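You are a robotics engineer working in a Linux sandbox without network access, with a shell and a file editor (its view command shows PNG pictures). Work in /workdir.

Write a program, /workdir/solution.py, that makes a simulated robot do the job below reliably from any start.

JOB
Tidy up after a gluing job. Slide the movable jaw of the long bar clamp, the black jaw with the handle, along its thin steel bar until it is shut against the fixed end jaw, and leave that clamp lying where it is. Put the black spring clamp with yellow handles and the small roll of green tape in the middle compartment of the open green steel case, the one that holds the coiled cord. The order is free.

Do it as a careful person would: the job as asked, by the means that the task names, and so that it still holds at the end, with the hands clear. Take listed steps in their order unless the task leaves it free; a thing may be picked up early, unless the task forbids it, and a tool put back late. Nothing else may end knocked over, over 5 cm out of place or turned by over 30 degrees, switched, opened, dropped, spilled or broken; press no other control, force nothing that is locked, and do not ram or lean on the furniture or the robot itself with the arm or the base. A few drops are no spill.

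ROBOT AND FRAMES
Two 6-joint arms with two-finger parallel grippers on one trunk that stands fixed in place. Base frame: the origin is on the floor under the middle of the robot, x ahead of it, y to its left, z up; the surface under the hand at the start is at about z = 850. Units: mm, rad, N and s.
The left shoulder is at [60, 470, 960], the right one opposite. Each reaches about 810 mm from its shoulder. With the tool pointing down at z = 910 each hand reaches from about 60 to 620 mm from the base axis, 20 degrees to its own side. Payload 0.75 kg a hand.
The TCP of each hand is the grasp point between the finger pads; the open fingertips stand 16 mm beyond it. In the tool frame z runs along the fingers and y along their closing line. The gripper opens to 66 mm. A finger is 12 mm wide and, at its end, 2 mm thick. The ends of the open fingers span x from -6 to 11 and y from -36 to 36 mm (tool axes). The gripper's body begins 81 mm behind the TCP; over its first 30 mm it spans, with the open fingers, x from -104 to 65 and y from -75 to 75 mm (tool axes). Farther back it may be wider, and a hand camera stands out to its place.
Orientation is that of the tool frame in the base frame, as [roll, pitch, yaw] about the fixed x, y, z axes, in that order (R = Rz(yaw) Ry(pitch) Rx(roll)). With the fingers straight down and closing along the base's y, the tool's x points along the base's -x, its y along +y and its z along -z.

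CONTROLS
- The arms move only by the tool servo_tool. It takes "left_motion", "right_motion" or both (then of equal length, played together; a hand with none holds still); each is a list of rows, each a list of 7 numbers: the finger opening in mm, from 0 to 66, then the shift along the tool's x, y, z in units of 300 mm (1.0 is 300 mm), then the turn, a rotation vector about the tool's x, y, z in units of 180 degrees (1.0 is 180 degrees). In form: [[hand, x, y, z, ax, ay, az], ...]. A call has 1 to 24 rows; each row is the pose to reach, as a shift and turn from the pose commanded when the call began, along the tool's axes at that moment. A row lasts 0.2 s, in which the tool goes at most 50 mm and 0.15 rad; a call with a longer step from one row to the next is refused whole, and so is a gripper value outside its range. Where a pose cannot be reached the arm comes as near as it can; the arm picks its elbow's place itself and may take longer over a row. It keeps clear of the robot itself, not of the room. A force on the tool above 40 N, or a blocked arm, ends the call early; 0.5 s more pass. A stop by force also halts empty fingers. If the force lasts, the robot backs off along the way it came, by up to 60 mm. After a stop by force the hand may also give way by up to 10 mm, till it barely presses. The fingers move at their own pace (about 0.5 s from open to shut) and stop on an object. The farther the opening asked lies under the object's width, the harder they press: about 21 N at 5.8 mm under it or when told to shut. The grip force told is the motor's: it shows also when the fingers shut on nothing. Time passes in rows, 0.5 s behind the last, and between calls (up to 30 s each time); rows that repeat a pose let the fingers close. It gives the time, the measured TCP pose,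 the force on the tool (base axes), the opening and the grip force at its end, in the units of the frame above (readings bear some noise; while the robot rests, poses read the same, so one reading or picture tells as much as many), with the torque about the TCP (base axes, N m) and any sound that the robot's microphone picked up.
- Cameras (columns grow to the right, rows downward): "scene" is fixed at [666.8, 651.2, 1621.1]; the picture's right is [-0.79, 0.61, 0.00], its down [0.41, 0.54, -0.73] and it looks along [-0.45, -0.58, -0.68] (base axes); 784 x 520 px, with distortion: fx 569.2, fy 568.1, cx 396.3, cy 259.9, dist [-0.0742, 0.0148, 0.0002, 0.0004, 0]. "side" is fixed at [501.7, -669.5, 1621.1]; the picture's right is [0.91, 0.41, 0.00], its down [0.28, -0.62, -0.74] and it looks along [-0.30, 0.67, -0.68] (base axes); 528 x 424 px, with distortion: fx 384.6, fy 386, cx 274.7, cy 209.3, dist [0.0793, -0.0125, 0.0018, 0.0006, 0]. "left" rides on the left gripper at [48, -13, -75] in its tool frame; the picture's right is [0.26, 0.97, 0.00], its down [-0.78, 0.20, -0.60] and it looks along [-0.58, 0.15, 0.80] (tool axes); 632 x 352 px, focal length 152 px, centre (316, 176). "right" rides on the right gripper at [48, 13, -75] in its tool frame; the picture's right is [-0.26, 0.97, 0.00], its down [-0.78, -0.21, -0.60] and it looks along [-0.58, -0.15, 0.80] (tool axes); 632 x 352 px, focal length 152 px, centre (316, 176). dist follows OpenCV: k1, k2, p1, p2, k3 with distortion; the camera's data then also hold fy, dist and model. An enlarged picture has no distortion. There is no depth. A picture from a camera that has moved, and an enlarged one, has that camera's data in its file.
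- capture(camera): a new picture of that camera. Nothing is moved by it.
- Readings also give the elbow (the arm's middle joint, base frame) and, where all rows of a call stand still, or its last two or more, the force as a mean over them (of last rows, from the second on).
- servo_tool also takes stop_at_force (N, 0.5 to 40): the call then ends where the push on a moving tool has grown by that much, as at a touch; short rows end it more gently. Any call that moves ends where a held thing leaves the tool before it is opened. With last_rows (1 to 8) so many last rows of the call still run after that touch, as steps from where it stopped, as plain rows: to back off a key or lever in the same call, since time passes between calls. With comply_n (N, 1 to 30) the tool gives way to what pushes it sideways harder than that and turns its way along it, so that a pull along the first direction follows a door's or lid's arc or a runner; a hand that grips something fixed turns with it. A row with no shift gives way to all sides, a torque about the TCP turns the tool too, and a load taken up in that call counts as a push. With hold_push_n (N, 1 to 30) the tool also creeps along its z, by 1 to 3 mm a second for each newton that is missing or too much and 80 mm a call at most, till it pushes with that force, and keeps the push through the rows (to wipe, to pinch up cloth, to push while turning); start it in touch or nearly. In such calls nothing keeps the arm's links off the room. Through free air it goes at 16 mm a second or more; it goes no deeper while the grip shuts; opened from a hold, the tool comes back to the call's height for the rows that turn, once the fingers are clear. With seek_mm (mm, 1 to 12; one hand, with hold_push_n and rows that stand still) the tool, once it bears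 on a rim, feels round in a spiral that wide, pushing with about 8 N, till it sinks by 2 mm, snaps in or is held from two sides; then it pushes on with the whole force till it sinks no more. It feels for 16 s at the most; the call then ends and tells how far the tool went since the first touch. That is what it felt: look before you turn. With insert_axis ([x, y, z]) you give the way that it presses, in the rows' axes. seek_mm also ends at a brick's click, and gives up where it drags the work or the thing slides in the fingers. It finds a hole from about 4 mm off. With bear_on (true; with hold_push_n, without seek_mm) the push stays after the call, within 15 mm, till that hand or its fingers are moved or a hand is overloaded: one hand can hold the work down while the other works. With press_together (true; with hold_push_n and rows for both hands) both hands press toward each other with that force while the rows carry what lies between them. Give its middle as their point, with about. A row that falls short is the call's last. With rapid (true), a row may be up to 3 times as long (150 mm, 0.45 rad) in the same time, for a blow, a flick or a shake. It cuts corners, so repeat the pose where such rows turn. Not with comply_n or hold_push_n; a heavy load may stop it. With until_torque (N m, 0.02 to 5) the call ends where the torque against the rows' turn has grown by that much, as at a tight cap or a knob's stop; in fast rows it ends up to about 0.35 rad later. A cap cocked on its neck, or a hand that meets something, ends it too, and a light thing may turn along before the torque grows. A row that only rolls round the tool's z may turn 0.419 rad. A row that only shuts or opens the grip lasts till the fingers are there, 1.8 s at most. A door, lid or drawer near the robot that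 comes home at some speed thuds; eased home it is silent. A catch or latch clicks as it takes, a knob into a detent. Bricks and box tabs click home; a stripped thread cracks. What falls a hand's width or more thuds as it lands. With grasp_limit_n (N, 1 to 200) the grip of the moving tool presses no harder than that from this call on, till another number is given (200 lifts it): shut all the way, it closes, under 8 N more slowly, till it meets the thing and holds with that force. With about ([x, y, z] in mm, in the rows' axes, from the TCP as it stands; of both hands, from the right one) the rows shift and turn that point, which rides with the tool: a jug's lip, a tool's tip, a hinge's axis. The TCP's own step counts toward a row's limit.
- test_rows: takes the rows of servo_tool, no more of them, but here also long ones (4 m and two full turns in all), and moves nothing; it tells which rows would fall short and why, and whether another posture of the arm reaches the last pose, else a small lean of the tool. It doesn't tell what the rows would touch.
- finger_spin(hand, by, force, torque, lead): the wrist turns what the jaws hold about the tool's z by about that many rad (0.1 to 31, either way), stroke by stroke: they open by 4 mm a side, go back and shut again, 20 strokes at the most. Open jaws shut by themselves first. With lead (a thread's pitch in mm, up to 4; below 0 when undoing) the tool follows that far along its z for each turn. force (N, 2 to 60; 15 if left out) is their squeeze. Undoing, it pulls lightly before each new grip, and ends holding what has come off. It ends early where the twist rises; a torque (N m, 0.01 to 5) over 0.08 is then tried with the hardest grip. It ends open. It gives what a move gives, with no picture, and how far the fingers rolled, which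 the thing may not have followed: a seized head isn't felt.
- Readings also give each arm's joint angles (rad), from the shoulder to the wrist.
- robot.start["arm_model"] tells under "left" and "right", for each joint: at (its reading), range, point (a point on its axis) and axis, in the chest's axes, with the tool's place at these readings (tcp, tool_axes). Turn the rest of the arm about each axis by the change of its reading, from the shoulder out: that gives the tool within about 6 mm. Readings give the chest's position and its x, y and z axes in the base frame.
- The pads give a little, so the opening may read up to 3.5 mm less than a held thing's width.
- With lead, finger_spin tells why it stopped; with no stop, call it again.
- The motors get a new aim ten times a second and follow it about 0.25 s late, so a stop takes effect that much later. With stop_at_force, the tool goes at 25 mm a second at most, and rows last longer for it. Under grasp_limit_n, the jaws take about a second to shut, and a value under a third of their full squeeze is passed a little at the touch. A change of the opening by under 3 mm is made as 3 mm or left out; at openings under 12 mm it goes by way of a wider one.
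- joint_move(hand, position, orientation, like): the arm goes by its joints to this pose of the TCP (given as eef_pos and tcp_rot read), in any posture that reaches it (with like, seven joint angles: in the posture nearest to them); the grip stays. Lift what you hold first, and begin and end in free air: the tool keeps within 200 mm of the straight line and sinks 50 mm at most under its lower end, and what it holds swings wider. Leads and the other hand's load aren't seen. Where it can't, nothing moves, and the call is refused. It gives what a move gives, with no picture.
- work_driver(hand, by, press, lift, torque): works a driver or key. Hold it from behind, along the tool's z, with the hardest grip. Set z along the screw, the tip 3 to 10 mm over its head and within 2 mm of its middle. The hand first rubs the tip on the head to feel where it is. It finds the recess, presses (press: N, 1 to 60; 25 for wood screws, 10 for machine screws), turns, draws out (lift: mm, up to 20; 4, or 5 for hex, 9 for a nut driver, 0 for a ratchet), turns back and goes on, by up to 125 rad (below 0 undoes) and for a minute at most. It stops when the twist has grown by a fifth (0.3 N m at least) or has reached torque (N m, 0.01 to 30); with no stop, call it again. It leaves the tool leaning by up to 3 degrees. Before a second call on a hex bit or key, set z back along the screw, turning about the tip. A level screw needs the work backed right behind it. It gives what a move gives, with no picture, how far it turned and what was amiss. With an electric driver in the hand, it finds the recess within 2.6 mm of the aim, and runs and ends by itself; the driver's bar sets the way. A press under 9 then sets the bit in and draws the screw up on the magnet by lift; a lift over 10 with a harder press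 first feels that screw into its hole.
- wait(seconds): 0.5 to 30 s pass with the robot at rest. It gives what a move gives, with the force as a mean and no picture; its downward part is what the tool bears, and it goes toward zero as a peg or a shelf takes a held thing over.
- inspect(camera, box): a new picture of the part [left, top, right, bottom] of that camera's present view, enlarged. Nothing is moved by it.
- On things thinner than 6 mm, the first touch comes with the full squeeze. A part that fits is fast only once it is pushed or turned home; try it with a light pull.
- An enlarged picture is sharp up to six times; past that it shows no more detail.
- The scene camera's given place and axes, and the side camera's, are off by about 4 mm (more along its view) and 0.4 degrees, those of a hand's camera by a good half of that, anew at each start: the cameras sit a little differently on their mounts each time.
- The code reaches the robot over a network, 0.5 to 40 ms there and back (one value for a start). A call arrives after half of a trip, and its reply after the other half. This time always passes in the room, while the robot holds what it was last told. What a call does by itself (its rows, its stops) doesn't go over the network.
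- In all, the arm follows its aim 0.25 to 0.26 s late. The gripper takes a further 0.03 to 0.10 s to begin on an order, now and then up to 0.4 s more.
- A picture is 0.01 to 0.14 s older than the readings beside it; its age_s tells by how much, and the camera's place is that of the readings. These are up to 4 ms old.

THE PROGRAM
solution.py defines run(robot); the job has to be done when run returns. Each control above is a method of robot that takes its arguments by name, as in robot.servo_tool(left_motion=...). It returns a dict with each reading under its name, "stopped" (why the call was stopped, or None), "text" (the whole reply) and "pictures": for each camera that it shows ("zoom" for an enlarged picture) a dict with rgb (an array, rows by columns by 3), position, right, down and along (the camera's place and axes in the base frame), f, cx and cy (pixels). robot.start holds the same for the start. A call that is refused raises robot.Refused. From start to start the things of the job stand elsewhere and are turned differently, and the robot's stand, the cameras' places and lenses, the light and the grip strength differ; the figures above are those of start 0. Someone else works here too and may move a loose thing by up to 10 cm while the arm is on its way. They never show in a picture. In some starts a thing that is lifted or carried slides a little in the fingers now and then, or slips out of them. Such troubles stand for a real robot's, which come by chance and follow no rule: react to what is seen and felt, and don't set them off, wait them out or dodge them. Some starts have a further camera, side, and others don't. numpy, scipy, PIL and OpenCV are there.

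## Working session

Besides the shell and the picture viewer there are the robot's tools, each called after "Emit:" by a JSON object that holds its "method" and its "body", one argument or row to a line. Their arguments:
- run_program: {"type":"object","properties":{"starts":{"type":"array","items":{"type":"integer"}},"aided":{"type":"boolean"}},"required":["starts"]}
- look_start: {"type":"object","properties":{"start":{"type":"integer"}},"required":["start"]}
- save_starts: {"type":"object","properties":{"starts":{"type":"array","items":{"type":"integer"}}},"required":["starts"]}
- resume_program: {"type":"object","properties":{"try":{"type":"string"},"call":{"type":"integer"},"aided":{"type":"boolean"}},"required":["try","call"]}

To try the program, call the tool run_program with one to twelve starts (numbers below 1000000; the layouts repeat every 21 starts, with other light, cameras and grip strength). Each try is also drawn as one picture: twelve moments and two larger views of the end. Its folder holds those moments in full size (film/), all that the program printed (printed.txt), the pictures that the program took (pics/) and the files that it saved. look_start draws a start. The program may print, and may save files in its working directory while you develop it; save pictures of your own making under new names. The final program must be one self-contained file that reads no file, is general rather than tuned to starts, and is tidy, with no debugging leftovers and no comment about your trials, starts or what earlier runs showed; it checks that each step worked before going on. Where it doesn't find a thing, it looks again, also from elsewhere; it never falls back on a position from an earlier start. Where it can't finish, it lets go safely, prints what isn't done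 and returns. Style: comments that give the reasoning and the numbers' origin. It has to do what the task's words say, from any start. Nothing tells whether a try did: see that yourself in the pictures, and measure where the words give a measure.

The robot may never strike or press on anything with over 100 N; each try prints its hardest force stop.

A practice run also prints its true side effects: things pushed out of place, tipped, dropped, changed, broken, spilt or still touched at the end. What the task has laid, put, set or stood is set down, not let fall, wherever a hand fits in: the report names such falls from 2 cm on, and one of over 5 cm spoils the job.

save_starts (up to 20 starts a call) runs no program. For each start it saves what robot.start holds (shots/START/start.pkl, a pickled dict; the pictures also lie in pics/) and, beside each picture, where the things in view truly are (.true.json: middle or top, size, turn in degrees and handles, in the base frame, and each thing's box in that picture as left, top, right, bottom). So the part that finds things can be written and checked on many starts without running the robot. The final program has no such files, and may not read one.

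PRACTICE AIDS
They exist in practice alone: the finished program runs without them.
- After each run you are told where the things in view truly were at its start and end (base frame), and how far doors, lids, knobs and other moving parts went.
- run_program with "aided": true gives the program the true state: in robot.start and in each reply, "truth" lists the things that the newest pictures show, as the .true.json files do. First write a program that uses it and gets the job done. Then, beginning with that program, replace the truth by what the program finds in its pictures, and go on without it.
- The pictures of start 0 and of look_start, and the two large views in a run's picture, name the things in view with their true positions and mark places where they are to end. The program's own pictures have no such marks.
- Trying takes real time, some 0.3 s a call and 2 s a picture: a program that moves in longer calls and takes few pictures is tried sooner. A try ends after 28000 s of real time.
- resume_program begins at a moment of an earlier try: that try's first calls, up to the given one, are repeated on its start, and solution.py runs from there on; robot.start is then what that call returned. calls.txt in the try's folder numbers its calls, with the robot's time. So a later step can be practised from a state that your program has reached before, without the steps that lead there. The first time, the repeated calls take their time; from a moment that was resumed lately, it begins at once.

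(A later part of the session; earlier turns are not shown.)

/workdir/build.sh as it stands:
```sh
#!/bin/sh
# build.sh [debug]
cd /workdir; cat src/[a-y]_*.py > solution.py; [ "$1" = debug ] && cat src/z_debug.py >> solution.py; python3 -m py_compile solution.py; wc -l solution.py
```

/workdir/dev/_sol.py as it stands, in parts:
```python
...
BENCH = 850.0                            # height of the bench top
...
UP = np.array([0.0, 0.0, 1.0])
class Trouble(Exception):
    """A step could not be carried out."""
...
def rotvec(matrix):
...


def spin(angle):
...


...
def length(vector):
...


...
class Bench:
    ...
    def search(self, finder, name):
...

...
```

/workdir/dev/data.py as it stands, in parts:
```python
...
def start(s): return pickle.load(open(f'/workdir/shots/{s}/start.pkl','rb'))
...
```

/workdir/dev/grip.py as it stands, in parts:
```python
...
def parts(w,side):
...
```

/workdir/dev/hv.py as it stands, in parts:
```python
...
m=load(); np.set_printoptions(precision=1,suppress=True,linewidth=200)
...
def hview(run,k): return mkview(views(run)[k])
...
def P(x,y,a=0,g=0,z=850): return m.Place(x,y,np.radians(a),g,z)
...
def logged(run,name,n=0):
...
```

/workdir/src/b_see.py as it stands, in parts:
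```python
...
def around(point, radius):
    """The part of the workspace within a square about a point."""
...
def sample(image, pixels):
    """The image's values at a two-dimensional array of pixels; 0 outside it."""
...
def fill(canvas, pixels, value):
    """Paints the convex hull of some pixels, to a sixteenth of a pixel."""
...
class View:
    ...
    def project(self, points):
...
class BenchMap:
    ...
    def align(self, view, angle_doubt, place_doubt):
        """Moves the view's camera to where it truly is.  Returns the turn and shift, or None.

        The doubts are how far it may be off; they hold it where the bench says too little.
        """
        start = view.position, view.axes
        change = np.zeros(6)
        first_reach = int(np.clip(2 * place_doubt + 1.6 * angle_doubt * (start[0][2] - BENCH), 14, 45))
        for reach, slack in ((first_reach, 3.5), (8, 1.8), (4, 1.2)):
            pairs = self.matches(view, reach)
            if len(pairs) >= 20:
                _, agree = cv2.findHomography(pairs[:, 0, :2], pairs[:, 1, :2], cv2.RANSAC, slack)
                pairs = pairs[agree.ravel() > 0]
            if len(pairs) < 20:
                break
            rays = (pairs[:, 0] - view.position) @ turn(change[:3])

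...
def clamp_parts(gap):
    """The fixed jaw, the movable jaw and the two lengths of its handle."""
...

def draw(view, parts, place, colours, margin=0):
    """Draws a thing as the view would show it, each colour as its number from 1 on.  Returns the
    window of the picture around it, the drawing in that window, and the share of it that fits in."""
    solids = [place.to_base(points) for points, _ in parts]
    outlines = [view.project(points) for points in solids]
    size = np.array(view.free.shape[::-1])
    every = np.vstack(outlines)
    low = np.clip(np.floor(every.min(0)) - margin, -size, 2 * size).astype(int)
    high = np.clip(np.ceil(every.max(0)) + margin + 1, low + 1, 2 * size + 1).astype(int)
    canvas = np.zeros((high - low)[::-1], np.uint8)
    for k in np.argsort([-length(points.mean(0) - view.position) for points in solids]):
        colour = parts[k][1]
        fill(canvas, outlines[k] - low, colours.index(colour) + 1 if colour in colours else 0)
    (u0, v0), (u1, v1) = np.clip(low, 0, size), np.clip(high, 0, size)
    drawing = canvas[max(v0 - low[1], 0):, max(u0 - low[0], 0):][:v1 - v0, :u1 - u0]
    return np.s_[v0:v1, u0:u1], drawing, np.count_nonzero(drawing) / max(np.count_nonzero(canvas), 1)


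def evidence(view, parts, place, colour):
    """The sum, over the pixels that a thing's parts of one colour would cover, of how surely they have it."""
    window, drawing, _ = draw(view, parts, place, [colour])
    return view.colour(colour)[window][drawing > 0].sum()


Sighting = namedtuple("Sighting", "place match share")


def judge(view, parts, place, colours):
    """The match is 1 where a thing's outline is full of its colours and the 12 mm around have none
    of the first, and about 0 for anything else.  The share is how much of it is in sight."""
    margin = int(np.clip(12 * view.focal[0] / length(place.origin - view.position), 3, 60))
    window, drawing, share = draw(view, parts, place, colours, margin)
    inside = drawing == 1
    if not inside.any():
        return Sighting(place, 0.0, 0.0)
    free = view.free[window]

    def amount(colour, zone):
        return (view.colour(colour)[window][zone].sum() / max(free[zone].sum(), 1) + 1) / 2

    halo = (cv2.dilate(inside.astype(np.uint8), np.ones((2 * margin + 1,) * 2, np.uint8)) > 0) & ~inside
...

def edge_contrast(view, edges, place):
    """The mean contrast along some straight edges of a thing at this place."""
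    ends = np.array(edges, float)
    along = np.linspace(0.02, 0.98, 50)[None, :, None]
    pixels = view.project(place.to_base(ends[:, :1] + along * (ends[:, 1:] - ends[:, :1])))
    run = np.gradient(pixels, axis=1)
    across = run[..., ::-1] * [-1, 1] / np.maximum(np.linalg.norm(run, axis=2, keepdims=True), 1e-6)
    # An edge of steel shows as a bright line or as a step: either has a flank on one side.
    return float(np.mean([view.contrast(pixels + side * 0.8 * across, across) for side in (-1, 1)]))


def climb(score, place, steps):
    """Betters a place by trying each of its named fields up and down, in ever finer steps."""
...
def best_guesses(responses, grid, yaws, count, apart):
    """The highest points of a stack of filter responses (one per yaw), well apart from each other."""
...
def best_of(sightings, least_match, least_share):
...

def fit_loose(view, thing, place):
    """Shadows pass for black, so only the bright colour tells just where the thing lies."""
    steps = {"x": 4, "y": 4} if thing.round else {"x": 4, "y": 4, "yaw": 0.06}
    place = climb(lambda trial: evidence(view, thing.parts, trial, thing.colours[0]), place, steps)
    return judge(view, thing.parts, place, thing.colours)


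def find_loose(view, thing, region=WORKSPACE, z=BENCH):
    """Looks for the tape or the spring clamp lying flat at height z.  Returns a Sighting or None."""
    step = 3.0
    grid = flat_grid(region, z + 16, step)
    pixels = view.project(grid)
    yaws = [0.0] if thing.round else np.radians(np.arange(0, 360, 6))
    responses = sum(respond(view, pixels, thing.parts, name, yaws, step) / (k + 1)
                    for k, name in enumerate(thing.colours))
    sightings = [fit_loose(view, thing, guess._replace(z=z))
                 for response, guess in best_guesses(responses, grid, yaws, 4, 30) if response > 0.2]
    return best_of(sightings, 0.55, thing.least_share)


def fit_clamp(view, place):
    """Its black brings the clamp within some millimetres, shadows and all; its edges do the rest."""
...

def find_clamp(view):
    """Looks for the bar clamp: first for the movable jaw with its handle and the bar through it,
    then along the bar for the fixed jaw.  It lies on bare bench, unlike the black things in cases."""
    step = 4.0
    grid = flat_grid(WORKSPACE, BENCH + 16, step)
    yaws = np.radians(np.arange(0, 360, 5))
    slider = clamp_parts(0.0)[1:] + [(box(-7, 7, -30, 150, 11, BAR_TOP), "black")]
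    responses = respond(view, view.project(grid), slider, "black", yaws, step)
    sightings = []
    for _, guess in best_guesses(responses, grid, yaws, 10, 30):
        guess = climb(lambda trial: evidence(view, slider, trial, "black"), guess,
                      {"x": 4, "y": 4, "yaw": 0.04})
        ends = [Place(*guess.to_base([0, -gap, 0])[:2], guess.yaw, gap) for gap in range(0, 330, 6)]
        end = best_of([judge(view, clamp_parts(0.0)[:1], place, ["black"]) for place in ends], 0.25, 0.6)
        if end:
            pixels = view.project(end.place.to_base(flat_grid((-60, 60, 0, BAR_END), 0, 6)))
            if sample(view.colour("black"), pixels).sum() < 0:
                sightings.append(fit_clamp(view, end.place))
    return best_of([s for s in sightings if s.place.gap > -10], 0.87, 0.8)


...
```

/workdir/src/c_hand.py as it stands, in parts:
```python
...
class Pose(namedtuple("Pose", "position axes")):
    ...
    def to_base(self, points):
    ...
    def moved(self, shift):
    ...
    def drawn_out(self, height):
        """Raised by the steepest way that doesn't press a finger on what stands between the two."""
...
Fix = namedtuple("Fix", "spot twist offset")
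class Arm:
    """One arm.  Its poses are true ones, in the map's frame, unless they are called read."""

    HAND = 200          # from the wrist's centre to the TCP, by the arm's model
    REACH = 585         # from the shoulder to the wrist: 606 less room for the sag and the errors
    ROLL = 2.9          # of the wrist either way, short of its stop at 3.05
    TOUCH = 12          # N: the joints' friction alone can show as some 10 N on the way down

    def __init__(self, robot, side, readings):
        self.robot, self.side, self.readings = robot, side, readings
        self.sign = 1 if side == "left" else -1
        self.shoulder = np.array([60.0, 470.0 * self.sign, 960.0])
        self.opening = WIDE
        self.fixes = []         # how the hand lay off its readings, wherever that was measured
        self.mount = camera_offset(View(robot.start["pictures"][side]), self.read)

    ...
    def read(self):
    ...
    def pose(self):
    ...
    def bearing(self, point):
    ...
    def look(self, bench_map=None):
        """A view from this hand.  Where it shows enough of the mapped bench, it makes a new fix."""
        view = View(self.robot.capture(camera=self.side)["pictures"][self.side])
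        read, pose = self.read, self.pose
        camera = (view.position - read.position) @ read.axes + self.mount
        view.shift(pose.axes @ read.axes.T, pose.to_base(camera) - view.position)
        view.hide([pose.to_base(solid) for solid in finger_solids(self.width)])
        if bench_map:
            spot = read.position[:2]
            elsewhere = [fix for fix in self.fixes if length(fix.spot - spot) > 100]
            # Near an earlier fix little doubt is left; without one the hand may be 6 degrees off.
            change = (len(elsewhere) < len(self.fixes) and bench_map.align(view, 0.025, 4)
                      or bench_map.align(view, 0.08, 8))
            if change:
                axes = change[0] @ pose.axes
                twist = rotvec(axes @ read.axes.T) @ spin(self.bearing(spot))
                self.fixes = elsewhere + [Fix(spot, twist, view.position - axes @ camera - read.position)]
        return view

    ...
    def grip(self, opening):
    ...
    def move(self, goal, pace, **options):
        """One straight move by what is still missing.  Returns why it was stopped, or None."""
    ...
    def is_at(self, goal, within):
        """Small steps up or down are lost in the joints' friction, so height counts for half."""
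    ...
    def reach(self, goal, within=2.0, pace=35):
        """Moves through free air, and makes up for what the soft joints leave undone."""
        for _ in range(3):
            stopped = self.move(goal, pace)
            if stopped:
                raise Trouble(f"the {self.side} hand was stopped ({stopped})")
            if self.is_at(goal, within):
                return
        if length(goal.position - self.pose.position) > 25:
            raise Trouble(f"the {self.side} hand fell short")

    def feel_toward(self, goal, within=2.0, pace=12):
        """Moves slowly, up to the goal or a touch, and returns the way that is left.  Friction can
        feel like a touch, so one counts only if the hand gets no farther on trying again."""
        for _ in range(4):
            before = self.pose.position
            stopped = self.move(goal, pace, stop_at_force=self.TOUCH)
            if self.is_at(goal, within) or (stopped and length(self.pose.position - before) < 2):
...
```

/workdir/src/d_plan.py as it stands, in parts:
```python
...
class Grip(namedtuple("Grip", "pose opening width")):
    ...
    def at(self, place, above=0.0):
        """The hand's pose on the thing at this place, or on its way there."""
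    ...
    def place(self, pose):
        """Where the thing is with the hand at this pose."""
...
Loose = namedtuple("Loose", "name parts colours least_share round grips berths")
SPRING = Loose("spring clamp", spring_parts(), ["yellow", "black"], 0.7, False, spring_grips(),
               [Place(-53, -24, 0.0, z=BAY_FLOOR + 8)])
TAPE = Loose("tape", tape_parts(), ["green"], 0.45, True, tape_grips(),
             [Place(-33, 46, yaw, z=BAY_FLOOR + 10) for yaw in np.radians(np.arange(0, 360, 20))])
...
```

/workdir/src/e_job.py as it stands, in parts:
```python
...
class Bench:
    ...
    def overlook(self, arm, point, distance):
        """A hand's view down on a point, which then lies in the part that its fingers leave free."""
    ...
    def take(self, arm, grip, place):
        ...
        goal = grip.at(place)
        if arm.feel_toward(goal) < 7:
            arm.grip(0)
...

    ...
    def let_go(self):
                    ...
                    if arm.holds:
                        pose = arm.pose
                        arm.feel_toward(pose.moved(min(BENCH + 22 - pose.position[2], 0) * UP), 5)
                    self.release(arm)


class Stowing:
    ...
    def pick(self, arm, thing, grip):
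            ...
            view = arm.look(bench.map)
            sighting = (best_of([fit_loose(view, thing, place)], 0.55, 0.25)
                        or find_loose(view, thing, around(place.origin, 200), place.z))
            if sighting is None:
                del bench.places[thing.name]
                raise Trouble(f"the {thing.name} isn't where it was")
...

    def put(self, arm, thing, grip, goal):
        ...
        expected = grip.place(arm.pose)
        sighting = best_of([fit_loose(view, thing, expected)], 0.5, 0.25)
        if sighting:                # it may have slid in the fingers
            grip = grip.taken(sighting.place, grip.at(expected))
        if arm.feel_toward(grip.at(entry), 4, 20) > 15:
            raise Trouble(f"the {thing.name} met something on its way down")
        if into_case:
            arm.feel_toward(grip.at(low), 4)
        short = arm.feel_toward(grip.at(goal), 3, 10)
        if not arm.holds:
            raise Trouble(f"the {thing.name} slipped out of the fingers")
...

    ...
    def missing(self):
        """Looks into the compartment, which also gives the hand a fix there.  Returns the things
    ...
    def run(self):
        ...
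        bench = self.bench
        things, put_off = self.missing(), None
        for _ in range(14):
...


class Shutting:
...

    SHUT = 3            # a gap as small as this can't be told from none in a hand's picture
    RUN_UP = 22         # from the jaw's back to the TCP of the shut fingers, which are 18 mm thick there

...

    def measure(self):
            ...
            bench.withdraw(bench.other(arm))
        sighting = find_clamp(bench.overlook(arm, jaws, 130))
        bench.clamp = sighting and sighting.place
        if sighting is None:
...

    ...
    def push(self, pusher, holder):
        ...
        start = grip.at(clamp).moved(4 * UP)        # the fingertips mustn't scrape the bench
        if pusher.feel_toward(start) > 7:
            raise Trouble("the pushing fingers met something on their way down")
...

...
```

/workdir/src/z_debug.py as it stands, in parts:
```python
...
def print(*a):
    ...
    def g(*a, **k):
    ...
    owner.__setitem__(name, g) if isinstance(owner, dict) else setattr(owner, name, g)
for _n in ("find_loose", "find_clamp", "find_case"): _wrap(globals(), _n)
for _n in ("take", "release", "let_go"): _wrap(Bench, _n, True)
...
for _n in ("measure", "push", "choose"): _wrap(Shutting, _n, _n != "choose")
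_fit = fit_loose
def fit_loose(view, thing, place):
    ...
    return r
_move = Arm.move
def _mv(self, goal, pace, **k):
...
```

```bash
cd /workdir && cat > dev/edit1.py <<'E'
def sub(path, old, new):
    s=open(path).read(); assert s.count(old)==1,(path,s.count(old),old[:60]); open(path,'w').write(s.replace(old,new))
def between(path,a,b,new):
    s=open(path).read(); i=s.index(a); j=s.index(b,i); open(path,'w').write(s[:i]+new+s[j:])
E
cat > dev/e.py <<'E'
from edit1 import *
B='src/b_see.py'; C='src/c_hand.py'; D='src/d_plan.py'; J='src/e_job.py'
between(B,'def draw(','def edge_contrast','''def draw(view, parts, place, colours, margin=0):
    """Draws a thing as the view would show it, each colour as its number from 1 on.
    Returns the window of the picture around it, and the drawing in that window."""
    solids = [place.to_base(points) for points, _ in parts]
    outlines = [view.project(points) for points in solids]
    size, every = np.array(view.free.shape[::-1]), np.vstack(outlines)
    low = np.clip(np.floor(every.min(0)) - margin, 0, size - 1).astype(int)
    high = np.clip(np.ceil(every.max(0)) + margin + 1, low + 1, size).astype(int)
    drawing = np.zeros((high - low)[::-1], np.uint8)
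    for k in np.argsort([-length(points.mean(0) - view.position) for points in solids]):
        colour = parts[k][1]
        fill(drawing, outlines[k] - low, colours.index(colour) + 1 if colour in colours else 0)
    return np.s_[low[1]:high[1], low[0]:high[0]], drawing


def evidence(view, parts, place, colour):
    """The sum, over the pixels that a thing's parts of one colour would cover, of how surely they have it."""
    window, drawing = draw(view, parts, place, [colour])
    return view.colour(colour)[window][drawing > 0].sum()


Sighting = namedtuple("Sighting", "place match share")


def judge(view, parts, place, colours):
    """The match is 1 where a thing's outline is full of its colours and the 12 mm around have none
    of the first, and about 0 for anything else.  The share is how much of it is in sight."""
    margin = int(np.clip(12 * view.focal[0] / length(place.origin - view.position), 3, 60))
    window, drawing = draw(view, parts, place, colours, margin)
    free, inside = view.free[window], drawing == 1

    def amount(colour, zone):
        return (view.colour(colour)[window][zone].sum() / max(free[zone].sum(), 1) + 1) / 2

    halo = (cv2.dilate(inside.astype(np.uint8), np.ones((2 * margin + 1,) * 2, np.uint8)) > 0) & ~inside
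    match = min(amount(name, drawing == k + 1) for k, name in enumerate(colours)) - amount(colours[0], halo)
    share = np.mean([sample(view.free, view.project(place.to_base(points[None]))).mean()
                     for points, colour in parts if colour == colours[0]])
    return Sighting(place, match, share)


''')
between(B,'def fit_loose(','def find_loose','''def fit_loose(view, thing, guess):
    """Shadows pass for black, so only the bright colour tells just where the thing lies.  What that
    leaves open stays as guessed: each millimetre away from the guess costs a hundredth of the fit."""
    corners = np.vstack([points for points, _ in thing.parts])
    pixels = np.count_nonzero(draw(view, thing.parts, guess, thing.colours[:1])[1])

    def fit(trial):
        away = np.linalg.norm(trial.to_base(corners) - guess.to_base(corners), axis=1).mean()
        return evidence(view, thing.parts, trial, thing.colours[0]) - 0.01 * pixels * away

    return climb(fit, guess, {"x": 4, "y": 4} if thing.round else {"x": 4, "y": 4, "yaw": 0.06})


def follow_loose(view, thing, guess):
    """Finds a thing again close to where it should be, for which a glimpse of its colour will do."""
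    return best_of([judge(view, thing.parts, fit_loose(view, thing, guess), thing.colours[:1])], 0.5, 0.15)


''')
sub(B,'''    sightings = [fit_loose(view, thing, guess._replace(z=z))
                 for response, guess in best_guesses(responses, grid, yaws, 4, 30) if response > 0.2]
''','''    sightings = [judge(view, thing.parts, fit_loose(view, thing, guess._replace(z=z)), thing.colours)
                 for response, guess in best_guesses(responses, grid, yaws, 4, 30) if response > 0.2]
''')
sub(B,'''def find_clamp(view):''','''def follow_clamp(view, guess):
    """Finds the bar clamp again close to where it lay, its jaw anywhere; the handle may be hidden."""
    guess = max((guess._replace(gap=gap) for gap in range(0, 330, 6)),
                key=lambda trial: evidence(view, clamp_parts(trial.gap), trial, "black"))
    return best_of([fit_clamp(view, guess)], 0.87, 0.3)


def find_clamp(view):''')
sub(B,'''        first_reach = int(np.clip(2 * place_doubt + 1.6 * angle_doubt * (start[0][2] - BENCH), 14, 45))
''','''        first_reach = int(min(16 + 0.13 * (start[0][2] - BENCH), 45))       # 16 mm and 7 degrees
''')
between(C,'''        if bench_map:
            spot''','        return view','''        # Without an earlier fix the hand may be 6 degrees off; from place to place it varies by 2.
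        change = bench_map and bench_map.align(view, *((0.025, 4) if self.fixes else (0.08, 8)))
        if change:
            spot, axes = read.position[:2], change[0] @ pose.axes
            twist = rotvec(axes @ read.axes.T) @ spin(self.bearing(spot))
            self.fixes = [fix for fix in self.fixes if length(fix.spot - spot) > 100]
            self.fixes.append(Fix(spot, twist, view.position - axes @ camera - read.position))
''')
sub(C,'''    REACH = 585         # from the shoulder to the wrist: 606 less room for the sag and the errors
''','''    REACH = 575         # from the shoulder to the wrist: nearer to the full 606, friction reads as 40 N
''')
sub(C,'''    TOUCH = 12          # N: the joints' friction alone can show as some 10 N on the way down
''','''    TOUCH = 10.5        # N upward: the joints' friction alone shows as up to 9 N on the way down
''')
s=open(C).read(); i=s.index('    def feel_toward'); open(C,'w').write(s[:i]+'''    def lower(self, goal, within=2.0):
        """Goes down to the goal or to a touch, and returns the way that is left.

        Sideways, friction reads as more than any touch, so only the upward force is heeded, after
        each step.  The arm gives by 1.4 mm a newton, so a step of 12 mm presses with 9 N at most.
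        """
        for _ in range(6 + int(length(goal.position - self.pose.position) / 12)):
            drop = self.pose.position[2] - goal.position[2]
            stopped = self.move(goal.drawn_out(max(drop - 12, 0)), 7)
            if stopped or self.is_at(goal, within) or self.readings[self.side + "_contact_force"][2] > self.TOUCH:
                break
        return length(goal.position - self.pose.position)
''')
E
python3 dev/e.py; cat dev/t_det.py | head -50
```

```text
import sys,time
from data import *
S=load(); what=sys.argv[1]; cam=sys.argv[2]; rng=eval(sys.argv[3]) if len(sys.argv)>3 else range(80)
np.set_printoptions(precision=2,suppress=True)
R=[];t0=time.time()
for s in rng:
    st=start(s); T=truth(s); v=S.View(st['pictures'][cam]); off=np.array(T['steel case middle bay']['top'][:2])-[367,355]
    case=S.Place(*(off+[406,350]),0)
    if len(sys.argv)>4:
        TC,_,mo=pickle.load(open('truecams.pkl','rb'))
        if (s,cam) not in TC: continue
        c,o=TC[s,cam]; c=dict(c); c['position']=c['position']+o-mo.mean(0); v=S.View(c)
    if what!='case': v.hide(S.case_screens(case))
    if what=='tape': r=S.find_loose(v,S.TAPE); p,y=np.array(T['insulating tape']['centre'][:2]),0
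    if what=='spring': r=S.find_loose(v,S.SPRING); p,y=pivot(T['spring clamp'])
    if what=='clamp': r=S.find_clamp(v); p,y=off+[347,-468],0
    if what=='case': r=S.find_case(v); p,y=off+[406,350],0
    if r is None: print(s,'none',end='; '); continue
    e=[r.place.x-p[0],r.place.y-p[1],np.degrees(S.wrap(r.place.yaw-y)),r.place.gap,r.match,r.share]
    if np.hypot(*e[:2])>20 or abs(e[2])>5 or (what=='clamp' and abs(e[3]-135)>8): print(s,'BAD',np.round(e,2))
    else: R.append(e)
R=np.array(R); print('\n',what,cam,len(R),'mean',R.mean(0),'sd',R.std(0),'min',R.min(0),'max',R.max(0),'t',round((time.time()-t0)/len(rng),2))
```

```bash
cd /workdir && cat > dev/e.py <<'E'
from edit1 import *
B='src/b_see.py'; C='src/c_hand.py'; D='src/d_plan.py'; J='src/e_job.py'; Z='src/z_debug.py'
s=open(C).read(); i=s.index('    def lower'); open(C,'w').write(s[:i]+'''    def lower(self, goal):
        """Goes straight down to the goal or to a touch, and returns the way that is left.

        Sideways, friction reads as more than a touch, so only the upward force is heeded, after
        each step.  The arm gives by 1.4 mm a newton, so a step of 12 mm presses with 9 N at most.
        """
        way = self.pose.position - goal.position
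        for _ in range(int(way[2] / 12) + 5):       # friction swallows up to three steps
            drop = self.pose.position[2] - goal.position[2]
            if drop < 2.5 or self.move(goal.moved(way * max(drop - 12, 0) / max(way[2], 12)), 7):
                break
            if self.readings[self.side + "_contact_force"][2] > self.TOUCH:
                break
        return length(goal.position - self.pose.position)
''')
sub(J,'if arm.feel_toward(goal) < 7:','if arm.lower(goal) < 7:')
sub(J,'''                        pose = arm.pose
                        arm.feel_toward(pose.moved(min(BENCH + 22 - pose.position[2], 0) * UP), 5)
''','''                        arm.lower(arm.pose.moved((BENCH + 22 - arm.pose.position[2]) * UP))
''')
sub(J,'''            sighting = (best_of([fit_loose(view, thing, place)], 0.55, 0.25)
                        or find_loose(view, thing, around(place.origin, 200), place.z))
            if sighting is None:
''','''            sighting = (follow_loose(view, thing, place)
                        or find_loose(view, thing, around(place.origin, 200), place.z))
            if sighting is None:
                bench.failed.append(grip.at(place))
''')
sub(J,'''        sighting = best_of([fit_loose(view, thing, expected)], 0.5, 0.25)
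''','''        sighting = follow_loose(view, thing, expected)
''')
sub(J,'if arm.feel_toward(grip.at(entry), 4, 20) > 15:','if arm.lower(grip.at(entry)) > 15:')
sub(J,'''            arm.feel_toward(grip.at(low), 4)
        short = arm.feel_toward(grip.at(goal), 3, 10)
''','''            arm.move(grip.at(low), 8)
        short = arm.lower(grip.at(goal))
''')
sub(J,'if pusher.feel_toward(start) > 7:','if pusher.lower(start) > 7:')
sub(J,'things, put_off = self.missing(), None','things, put_off = [TAPE, SPRING], None')
sub(J,'''        sighting = find_clamp(bench.overlook(arm, jaws, 130))
''','''        view = bench.overlook(arm, jaws, 140)
        sighting = follow_clamp(view, bench.clamp) or find_clamp(view)
''')
sub(J,'SHUT = 3 ','SHUT = 4 ')
between(Z,'_fit = fit_loose','_move = Arm.move','')
sub(Z,'("find_loose", "find_clamp", "find_case")','("find_loose", "find_clamp", "find_case", "follow_loose", "follow_clamp")')
E
python3 dev/e.py; (python3 dev/t_det.py tape scene; python3 dev/t_det.py spring scene) > dev/o1.txt 2>&1 & (python3 dev/t_det.py clamp scene)  > dev/o2.txt 2>&1; wait; cat dev/o1.txt dev/o2.txt
```

```text
 tape scene 80 mean [ 1.16 -0.1   0.    0.    0.87  0.98] sd [5.18 5.15 0.   0.   0.03 0.08] min [ -9.   -12.     0.     0.     0.74   0.59] max [12.   11.    0.    0.    0.93  1.  ] t 0.04
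0 none; 17 none; 24 none; 27 none; 36 none; 54 none; 58 none; 59 none; 
 spring scene 72 mean [ 0.28 -0.34  0.03  0.    0.73  0.98] sd [5.01 5.2  0.97 0.   0.05 0.07] min [-10.36 -12.46  -2.44   0.     0.6    0.71] max [16.12 12.78  2.86  0.    0.82  1.  ] t 0.64
17 BAD [ -7.32  21.9   -0.25 125.51   1.17   1.  ]
29 none; 47 BAD [ -8.7  -10.72  -0.37 145.5    1.21   1.  ]
55 BAD [ -1.78  21.28   0.21 132.     1.18   1.  ]
67 none; 70 none; 71 none; 
 clamp scene 73 mean [ -2.38  -1.68   0.04 136.61   1.11   0.99] sd [4.99 5.78 0.42 1.42 0.07 0.03] min [-14.38 -13.86  -2.82 133.98   0.91   0.84] max [  6.99  16.29   0.75 142.51   1.24   1.  ] t 1.14
```

```bash
cd /workdir && cat > dev/t_follow.py <<'E'
from hv import *
import sys
for run in sorted(glob.glob('runs/'+sys.argv[1])):
    run=run[5:]; k=None; out=[]
    for l in open(f'runs/{run}/log.txt'):
        if l.startswith('look'): k=int(l.split()[2][1:])
        if '* plan' in l: thing=m.TAPE if 'tape' in l else m.SPRING
        if '* fit' in l and thing is m.SPRING:
            a=re.search(r'P\(([-\d.]+),([-\d.]+),([-\d.]+)d,g([-\d.]+),z(\d+)',l); g=P(*map(float,a.groups())); v=hview(run,k)
            r=m.judge(v,thing.parts,m.fit_loose(v,thing,g),thing.colours[:1])
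            out.append(f"#{k} {r.place.x-g.x:.0f},{r.place.y-g.y:.0f},{np.degrees(r.place.yaw-g.yaw):.0f}d m{r.match:.2f} s{r.share:.2f}{'H' if g.z>860 else ''}")
        if '* find_clamp' in l and k is not None and prev.startswith('look'):
            c=logged(run,'find_clamp'); r=m.follow_clamp(hview(run,k),c)
            out.append(f"#{k} C "+(f"{r.place.x-c.x:.0f},{r.place.y-c.y:.0f},{np.degrees(r.place.yaw-c.yaw):.1f}d g{r.place.gap:.1f} m{r.match:.2f} s{r.share:.2f}" if r else 'None'))
        prev=l
    print(run,' | '.join(out[:5]+[o for o in out[5:] if ' C ' in o or 'H' in o]))
E
python3 dev/t_follow.py '011*'
```

```text
011_start0 #7 0,-1,0d m0.68 s0.74 | #8 -1,-0,0d m0.71 s0.75 | #9 0,0,-1d m0.74 s0.67H | #10 0,1,0d m0.69 s0.67 | #11 0,0,1d m0.75 s0.56 | #12 0,0,1d m0.67 s0.50H | #14 C 2,-4,0.2d g136.7 m1.04 s0.50 | #16 C 0,-6,-0.1d g138.0 m1.11 s0.57 | #18 C 2,-10,1.2d g2.8 m1.15 s1.00
011_start2 #5 0,-1,0d m0.73 s0.50 | #6 0,0,0d m0.74 s0.50 | #8 1,-1,0d m0.78 s0.47 | #9 -1,0,0d m0.75 s0.50 | #10 0,0,0d m0.77 s0.50 | #13 1,1,-1d m0.73 s0.50H | #16 -8,-3,3d m0.52 s0.50H | #18 C 1,1,0.2d g134.0 m1.06 s0.79 | #20 C 1,1,-0.3d g133.5 m1.04 s0.76 | #21 C 1,1,-0.2d g132.6 m1.03 s0.84 | #22 C 1,1,-0.2d g134.6 m1.02 s0.83 | #23 C 1,1,0.2d g134.5 m1.03 s0.72
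011_start3 #5 1,-1,0d m0.86 s0.42 | #6 -1,1,0d m0.88 s0.42 | #8 1,0,1d m0.86 s0.43 | #9 0,0,0d m0.90 s0.42 | #11 1,0,1d m0.86 s0.47 | #44 C -1,1,-0.2d g134.7 m1.16 s0.62 | #46 C -1,1,-0.2d g133.6 m1.11 s0.58 | #48 C 0,1,0.1d g135.5 m1.13 s0.50 | #49 C -1,0,-0.4d g135.0 m1.13 s0.56 | #51 C -0,-0,-0.4d g133.5 m1.13 s0.56
011_start4 #5 -1,0,0d m0.84 s0.88 | #6 0,0,0d m0.83 s0.98 | #7 1,-1,0d m0.87 s0.87H | #8 -3,-1,-2d m0.66 s0.75 | #9 -1,-1,0d m0.64 s0.67 | #10 -2,0,-1d m0.77 s0.50H | #12 C -2,1,-0.2d g133.2 m0.99 s0.62 | #14 C -0,1,0.5d g133.9 m1.05 s0.52 | #16 C 2,-1,1.4d g2.0 m1.12 s1.00
011_start5 #5 1,-1,-2d m0.77 s0.42 | #7 1,-1,-2d m0.78 s0.42 | #9 1,-1,-2d m0.77 s0.42 | #11 1,-1,-2d m0.77 s0.42 | #13 0,-1,-2d m0.77 s0.42 | #31 C 2,-2,0.2d g134.8 m1.01 s0.34 | #32 C 2,-2,0.2d g135.2 m1.07 s0.75 | #33 C 2,-2,0.2d g135.3 m1.06 s0.73 | #34 C 2,-2,0.3d g135.2 m1.06 s0.83 | #36 C 2,-2,-0.0d g135.1 m1.06 s0.80 | #38 C 3,-4,1.8d g1.2 m1.13 s0.97
011_start6 #5 -2,0,0d m0.84 s0.49 | #6 0,1,0d m0.89 s0.41 | #8 -1,0,0d m0.87 s0.42 | #9 0,1,0d m0.88 s0.43 | #11 -2,0,-0d m0.86 s0.39 | #43 C 3,-1,0.4d g135.3 m0.98 s0.41 | #44 C 2,-2,0.1d g133.5 m1.01 s0.82 | #45 C 2,-2,-0.1d g133.9 m1.01 s0.77 | #46 C 3,-1,0.4d g135.1 m1.01 s0.79 | #47 C 2,-1,0.1d g134.0 m1.00 s0.84
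```

```bash
cd /workdir && sed -i 's/\["yellow", "black"\], 0.7, False/["yellow", "black"], 0.45, False/' src/d_plan.py && (python3 dev/t_det.py spring scene > dev/o1.txt 2>&1 & python3 dev/t_plan.py "range(21)" > dev/o2.txt 2>&1; wait); cat dev/o1.txt; cut -c1-220 dev/o2.txt
```

```text
17 none; 36 none; 54 none; 58 none; 59 none; 
 spring scene 75 mean [ 0.51 -0.36  0.03  0.    0.73  0.96] sd [5.05 5.22 0.96 0.   0.05 0.1 ] min [-10.36 -12.46  -2.44   0.     0.6    0.6 ] max [16.12 12.78  2.86  0.    0.82  1.  ] t 0.65
0 [0. 0.] | t (351,42,0) l w16 lean0 c0.00 2s bay c0.27 y90 | s (452,36,-110) l w54 lean9 c0.19 1s | s (370,50,10) l w54 lean0 c0.07 0s bay c0.43 y0 | hold [  0.  374.8  24.1] -90 [-28.6  -0. ]
1 [ 0. 50.] | t (387,68,0) l w16 lean0 c0.03 2s bay c0.26 y90 | s (539,84,-74) l w54 lean24 c0.44 2s | s (430,90,6) l w54 lean0 c0.03 0s bay c0.42 y0 | hold [  0.  372.   22.4] 90 [-11.5  -0. ]
2 [ 0. 50.] | t (394,115,0) l w16 lean0 c0.00 2s bay c0.26 y90 | s (521,88,-63) l w54 lean17 c0.31 2s | s (410,90,-3) l w54 lean0 c0.02 0s bay c0.42 y0 | hold [  0.  372.   22.4] 90 [-11.5  -0. ]
3 [0. 0.] | t (303,91,0) l w16 lean6 c0.16 2s bay c0.31 y-10 | s (457,87,151) l w13 lean23 c0.41 2s | s (410,30,131) l w54 lean0 c0.00 0s bay c0.49 y180 | hold [  0.  374.8  24.1] -90 [-28.6  -0. ]
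4 [50.  0.] | t (433,77,0) l w16 lean0 c0.04 1s bay c0.27 y90 | s (542,-11,180) r w54 lean35 c0.64 1s | s (410,30,160) l w54 lean0 c0.08 0s bay c0.42 y0 | hold [  0.  375.6  23.9] -90 [-34.4  -0. ]
5 [100. 100.] | t (382,157,0) l w16 lean0 c0.02 2s bay c0.26 y90 | s (592,106,-49) l w54 lean29 c0.52 2s | s (490,130,-89) l w54 lean0 c0.03 0s bay c0.42 y0 | hold [  0.  373.9  24.1] -90 [-22.9  -0. ]
6 [ 0. 50.] | t (313,126,0) l w16 lean0 c0.05 2s bay c0.26 y90 | s (479,135,152) l w13 lean23 c0.40 2s | s (430,70,132) l w54 lean0 c0.00 0s bay c0.50 y180 | hold [  0.  372.   22.4] 90 [-11.5  -0. ]
7 [0. 0.] | t (315,-21,0) l w16 lean0 c0.03 2s bay c0.27 y90 | s (559,33,56) l w13 lean29 c0.71 2s | s (410,30,116) l w54 lean0 c0.01 0s bay c0.49 y180 | hold [  0.  374.8  24.1] -90 [-28.6  -0. ]
8 [0. 0.] | t (279,-19,0) l w16 lean0 c0.01 2s bay c0.27 y90 | s (487,30,39) r w54 lean34 c0.61 2s | s (390,50,59) l w54 lean0 c0.05 0s bay c0.49 y180 | hold [  0.  374.8  24.1] -90 [-28.6  -0. ]
9 [50.  0.] | t (391,-37,0) l w16 lean10 c0.20 0s bay c0.30 y10 | s (553,-29,-19) r w13 lean23 c0.43 1s | s (430,70,1) l w54 lean0 c0.45 0s bay c0.42 y0 | hold [  0.  375.6  23.9] -90 [-34.4  -0. ]
10 [0. 0.] | t (347,79,0) l w16 lean0 c0.13 2s bay c0.27 y90 | s (452,14,-56) l w54 lean17 c0.30 2s | s (390,50,4) l w54 lean0 c0.03 0s bay c0.43 y0 | hold [  0.  374.8  24.1] -90 [-28.6  -0. ]
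11 [0. 0.] | t (286,100,0) l w16 lean11 c0.23 2s bay c0.21 y-10 | s (434,15,-136) r w54 lean17 c0.30 2s | s (350,30,-116) l w54 lean0 c0.03 0s bay c0.43 y0 | hold [  0.  374.8  24.1] -90 [-28.6  -0. ]
12 [50. 50.] | t (446,8,0) l w16 lean6 c0.14 0s bay c0.31 y-10 | s (576,76,126) l w54 lean24 c0.43 2s | s (450,90,166) l w54 lean0 c0.02 0s bay c0.50 y180 | hold [  0.  373.9  24.1] -90 [-22.9  -0. ]
13 [50. 50.] | t (344,93,0) l w16 lean0 c0.01 2s bay c0.26 y90 | s (541,54,122) l w54 lean23 c0.41 2s | s (430,70,122) l w54 lean0 c0.01 0s bay c0.50 y180 | hold [  0.  373.9  24.1] -90 [-22.9  -0. ]
14 [0. 0.] | t (289,84,0) l w16 lean6 c0.11 2s bay c0.31 y-10 | s (458,12,-98) r w54 lean19 c0.34 2s | s (370,30,-98) l w54 lean0 c0.02 0s bay c0.43 y0 | hold [  0.  374.8  24.1] -90 [-28.6  -0. ]
15 [ 0. 50.] | t (437,37,0) l w16 lean0 c0.03 1s bay c0.26 y90 | s (501,93,-90) l w54 lean9 c0.18 2s | s (370,90,10) l w54 lean0 c0.03 0s bay c0.42 y0 | hold [  0.  372.   22.4] 90 [-11.5  -0. ]
16 [0. 0.] | t (360,27,0) l w16 lean0 c0.01 2s bay c0.27 y90 | s (525,24,-53) l w54 lean29 c0.52 2s | s (370,50,7) l w54 lean0 c0.04 0s bay c0.43 y0 | hold [  0.  374.8  24.1] -90 [-28.6  -0. ]
17 [ 0. 50.] | t (415,86,0) l w16 lean0 c0.00 2s bay c0.26 y90 | s (542,135,172) l w13 lean40 c0.78 2s | s (470,90,132) l w54 lean0 c0.00 0s bay c0.50 y180 | hold [  0.  372.   22.4] 90 [-11.5  -0. ]
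18 [50. 50.] | t (418,87,0) l w16 lean0 c0.00 2s bay c0.26 y90 | s (568,30,-26) l w54 lean40 c0.71 2s | s (430,70,-6) l w54 lean0 c0.02 0s bay c0.42 y0 | hold [  0.  373.9  24.1] -90 [-22.9  -0. ]
19 [ 0. 50.] | t (299,37,0) l w16 lean0 c0.00 3s bay c0.26 y90 | s (485,25,-73) l w54 lean23 c0.41 2s | s (390,50,-53) l w54 lean0 c0.00 0s bay c0.42 y0 | hold [  0.  372.   22.4] 90 [-11.5  -0. ]
20 [50. 50.] | t (378,46,0) l w16 lean0 c0.00 3s bay c0.26 y90 | s (589,128,-1) l w54 lean41 c1.16 2s | s (450,90,-1) l w54 lean0 c0.02 0s bay c0.42 y0 | hold [  0.  373.9  24.1] -90 [-22.9  -0. ]
```

```bash
cd /workdir && python3 - <<'E'
import sys; sys.path.insert(0,'dev')
from edit1 import *
sub('src/c_hand.py','''            stopped = self.move(goal, pace)
            if stopped:
                raise Trouble(f"the {self.side} hand was stopped ({stopped})")''','''            stopped = self.move(goal, pace)
            if stopped:
                raise Trouble(f"the {self.side} hand {stopped.split('(the readings')[0].strip()}")''')
E
./build.sh debug
```

```text
1508 solution.py
```

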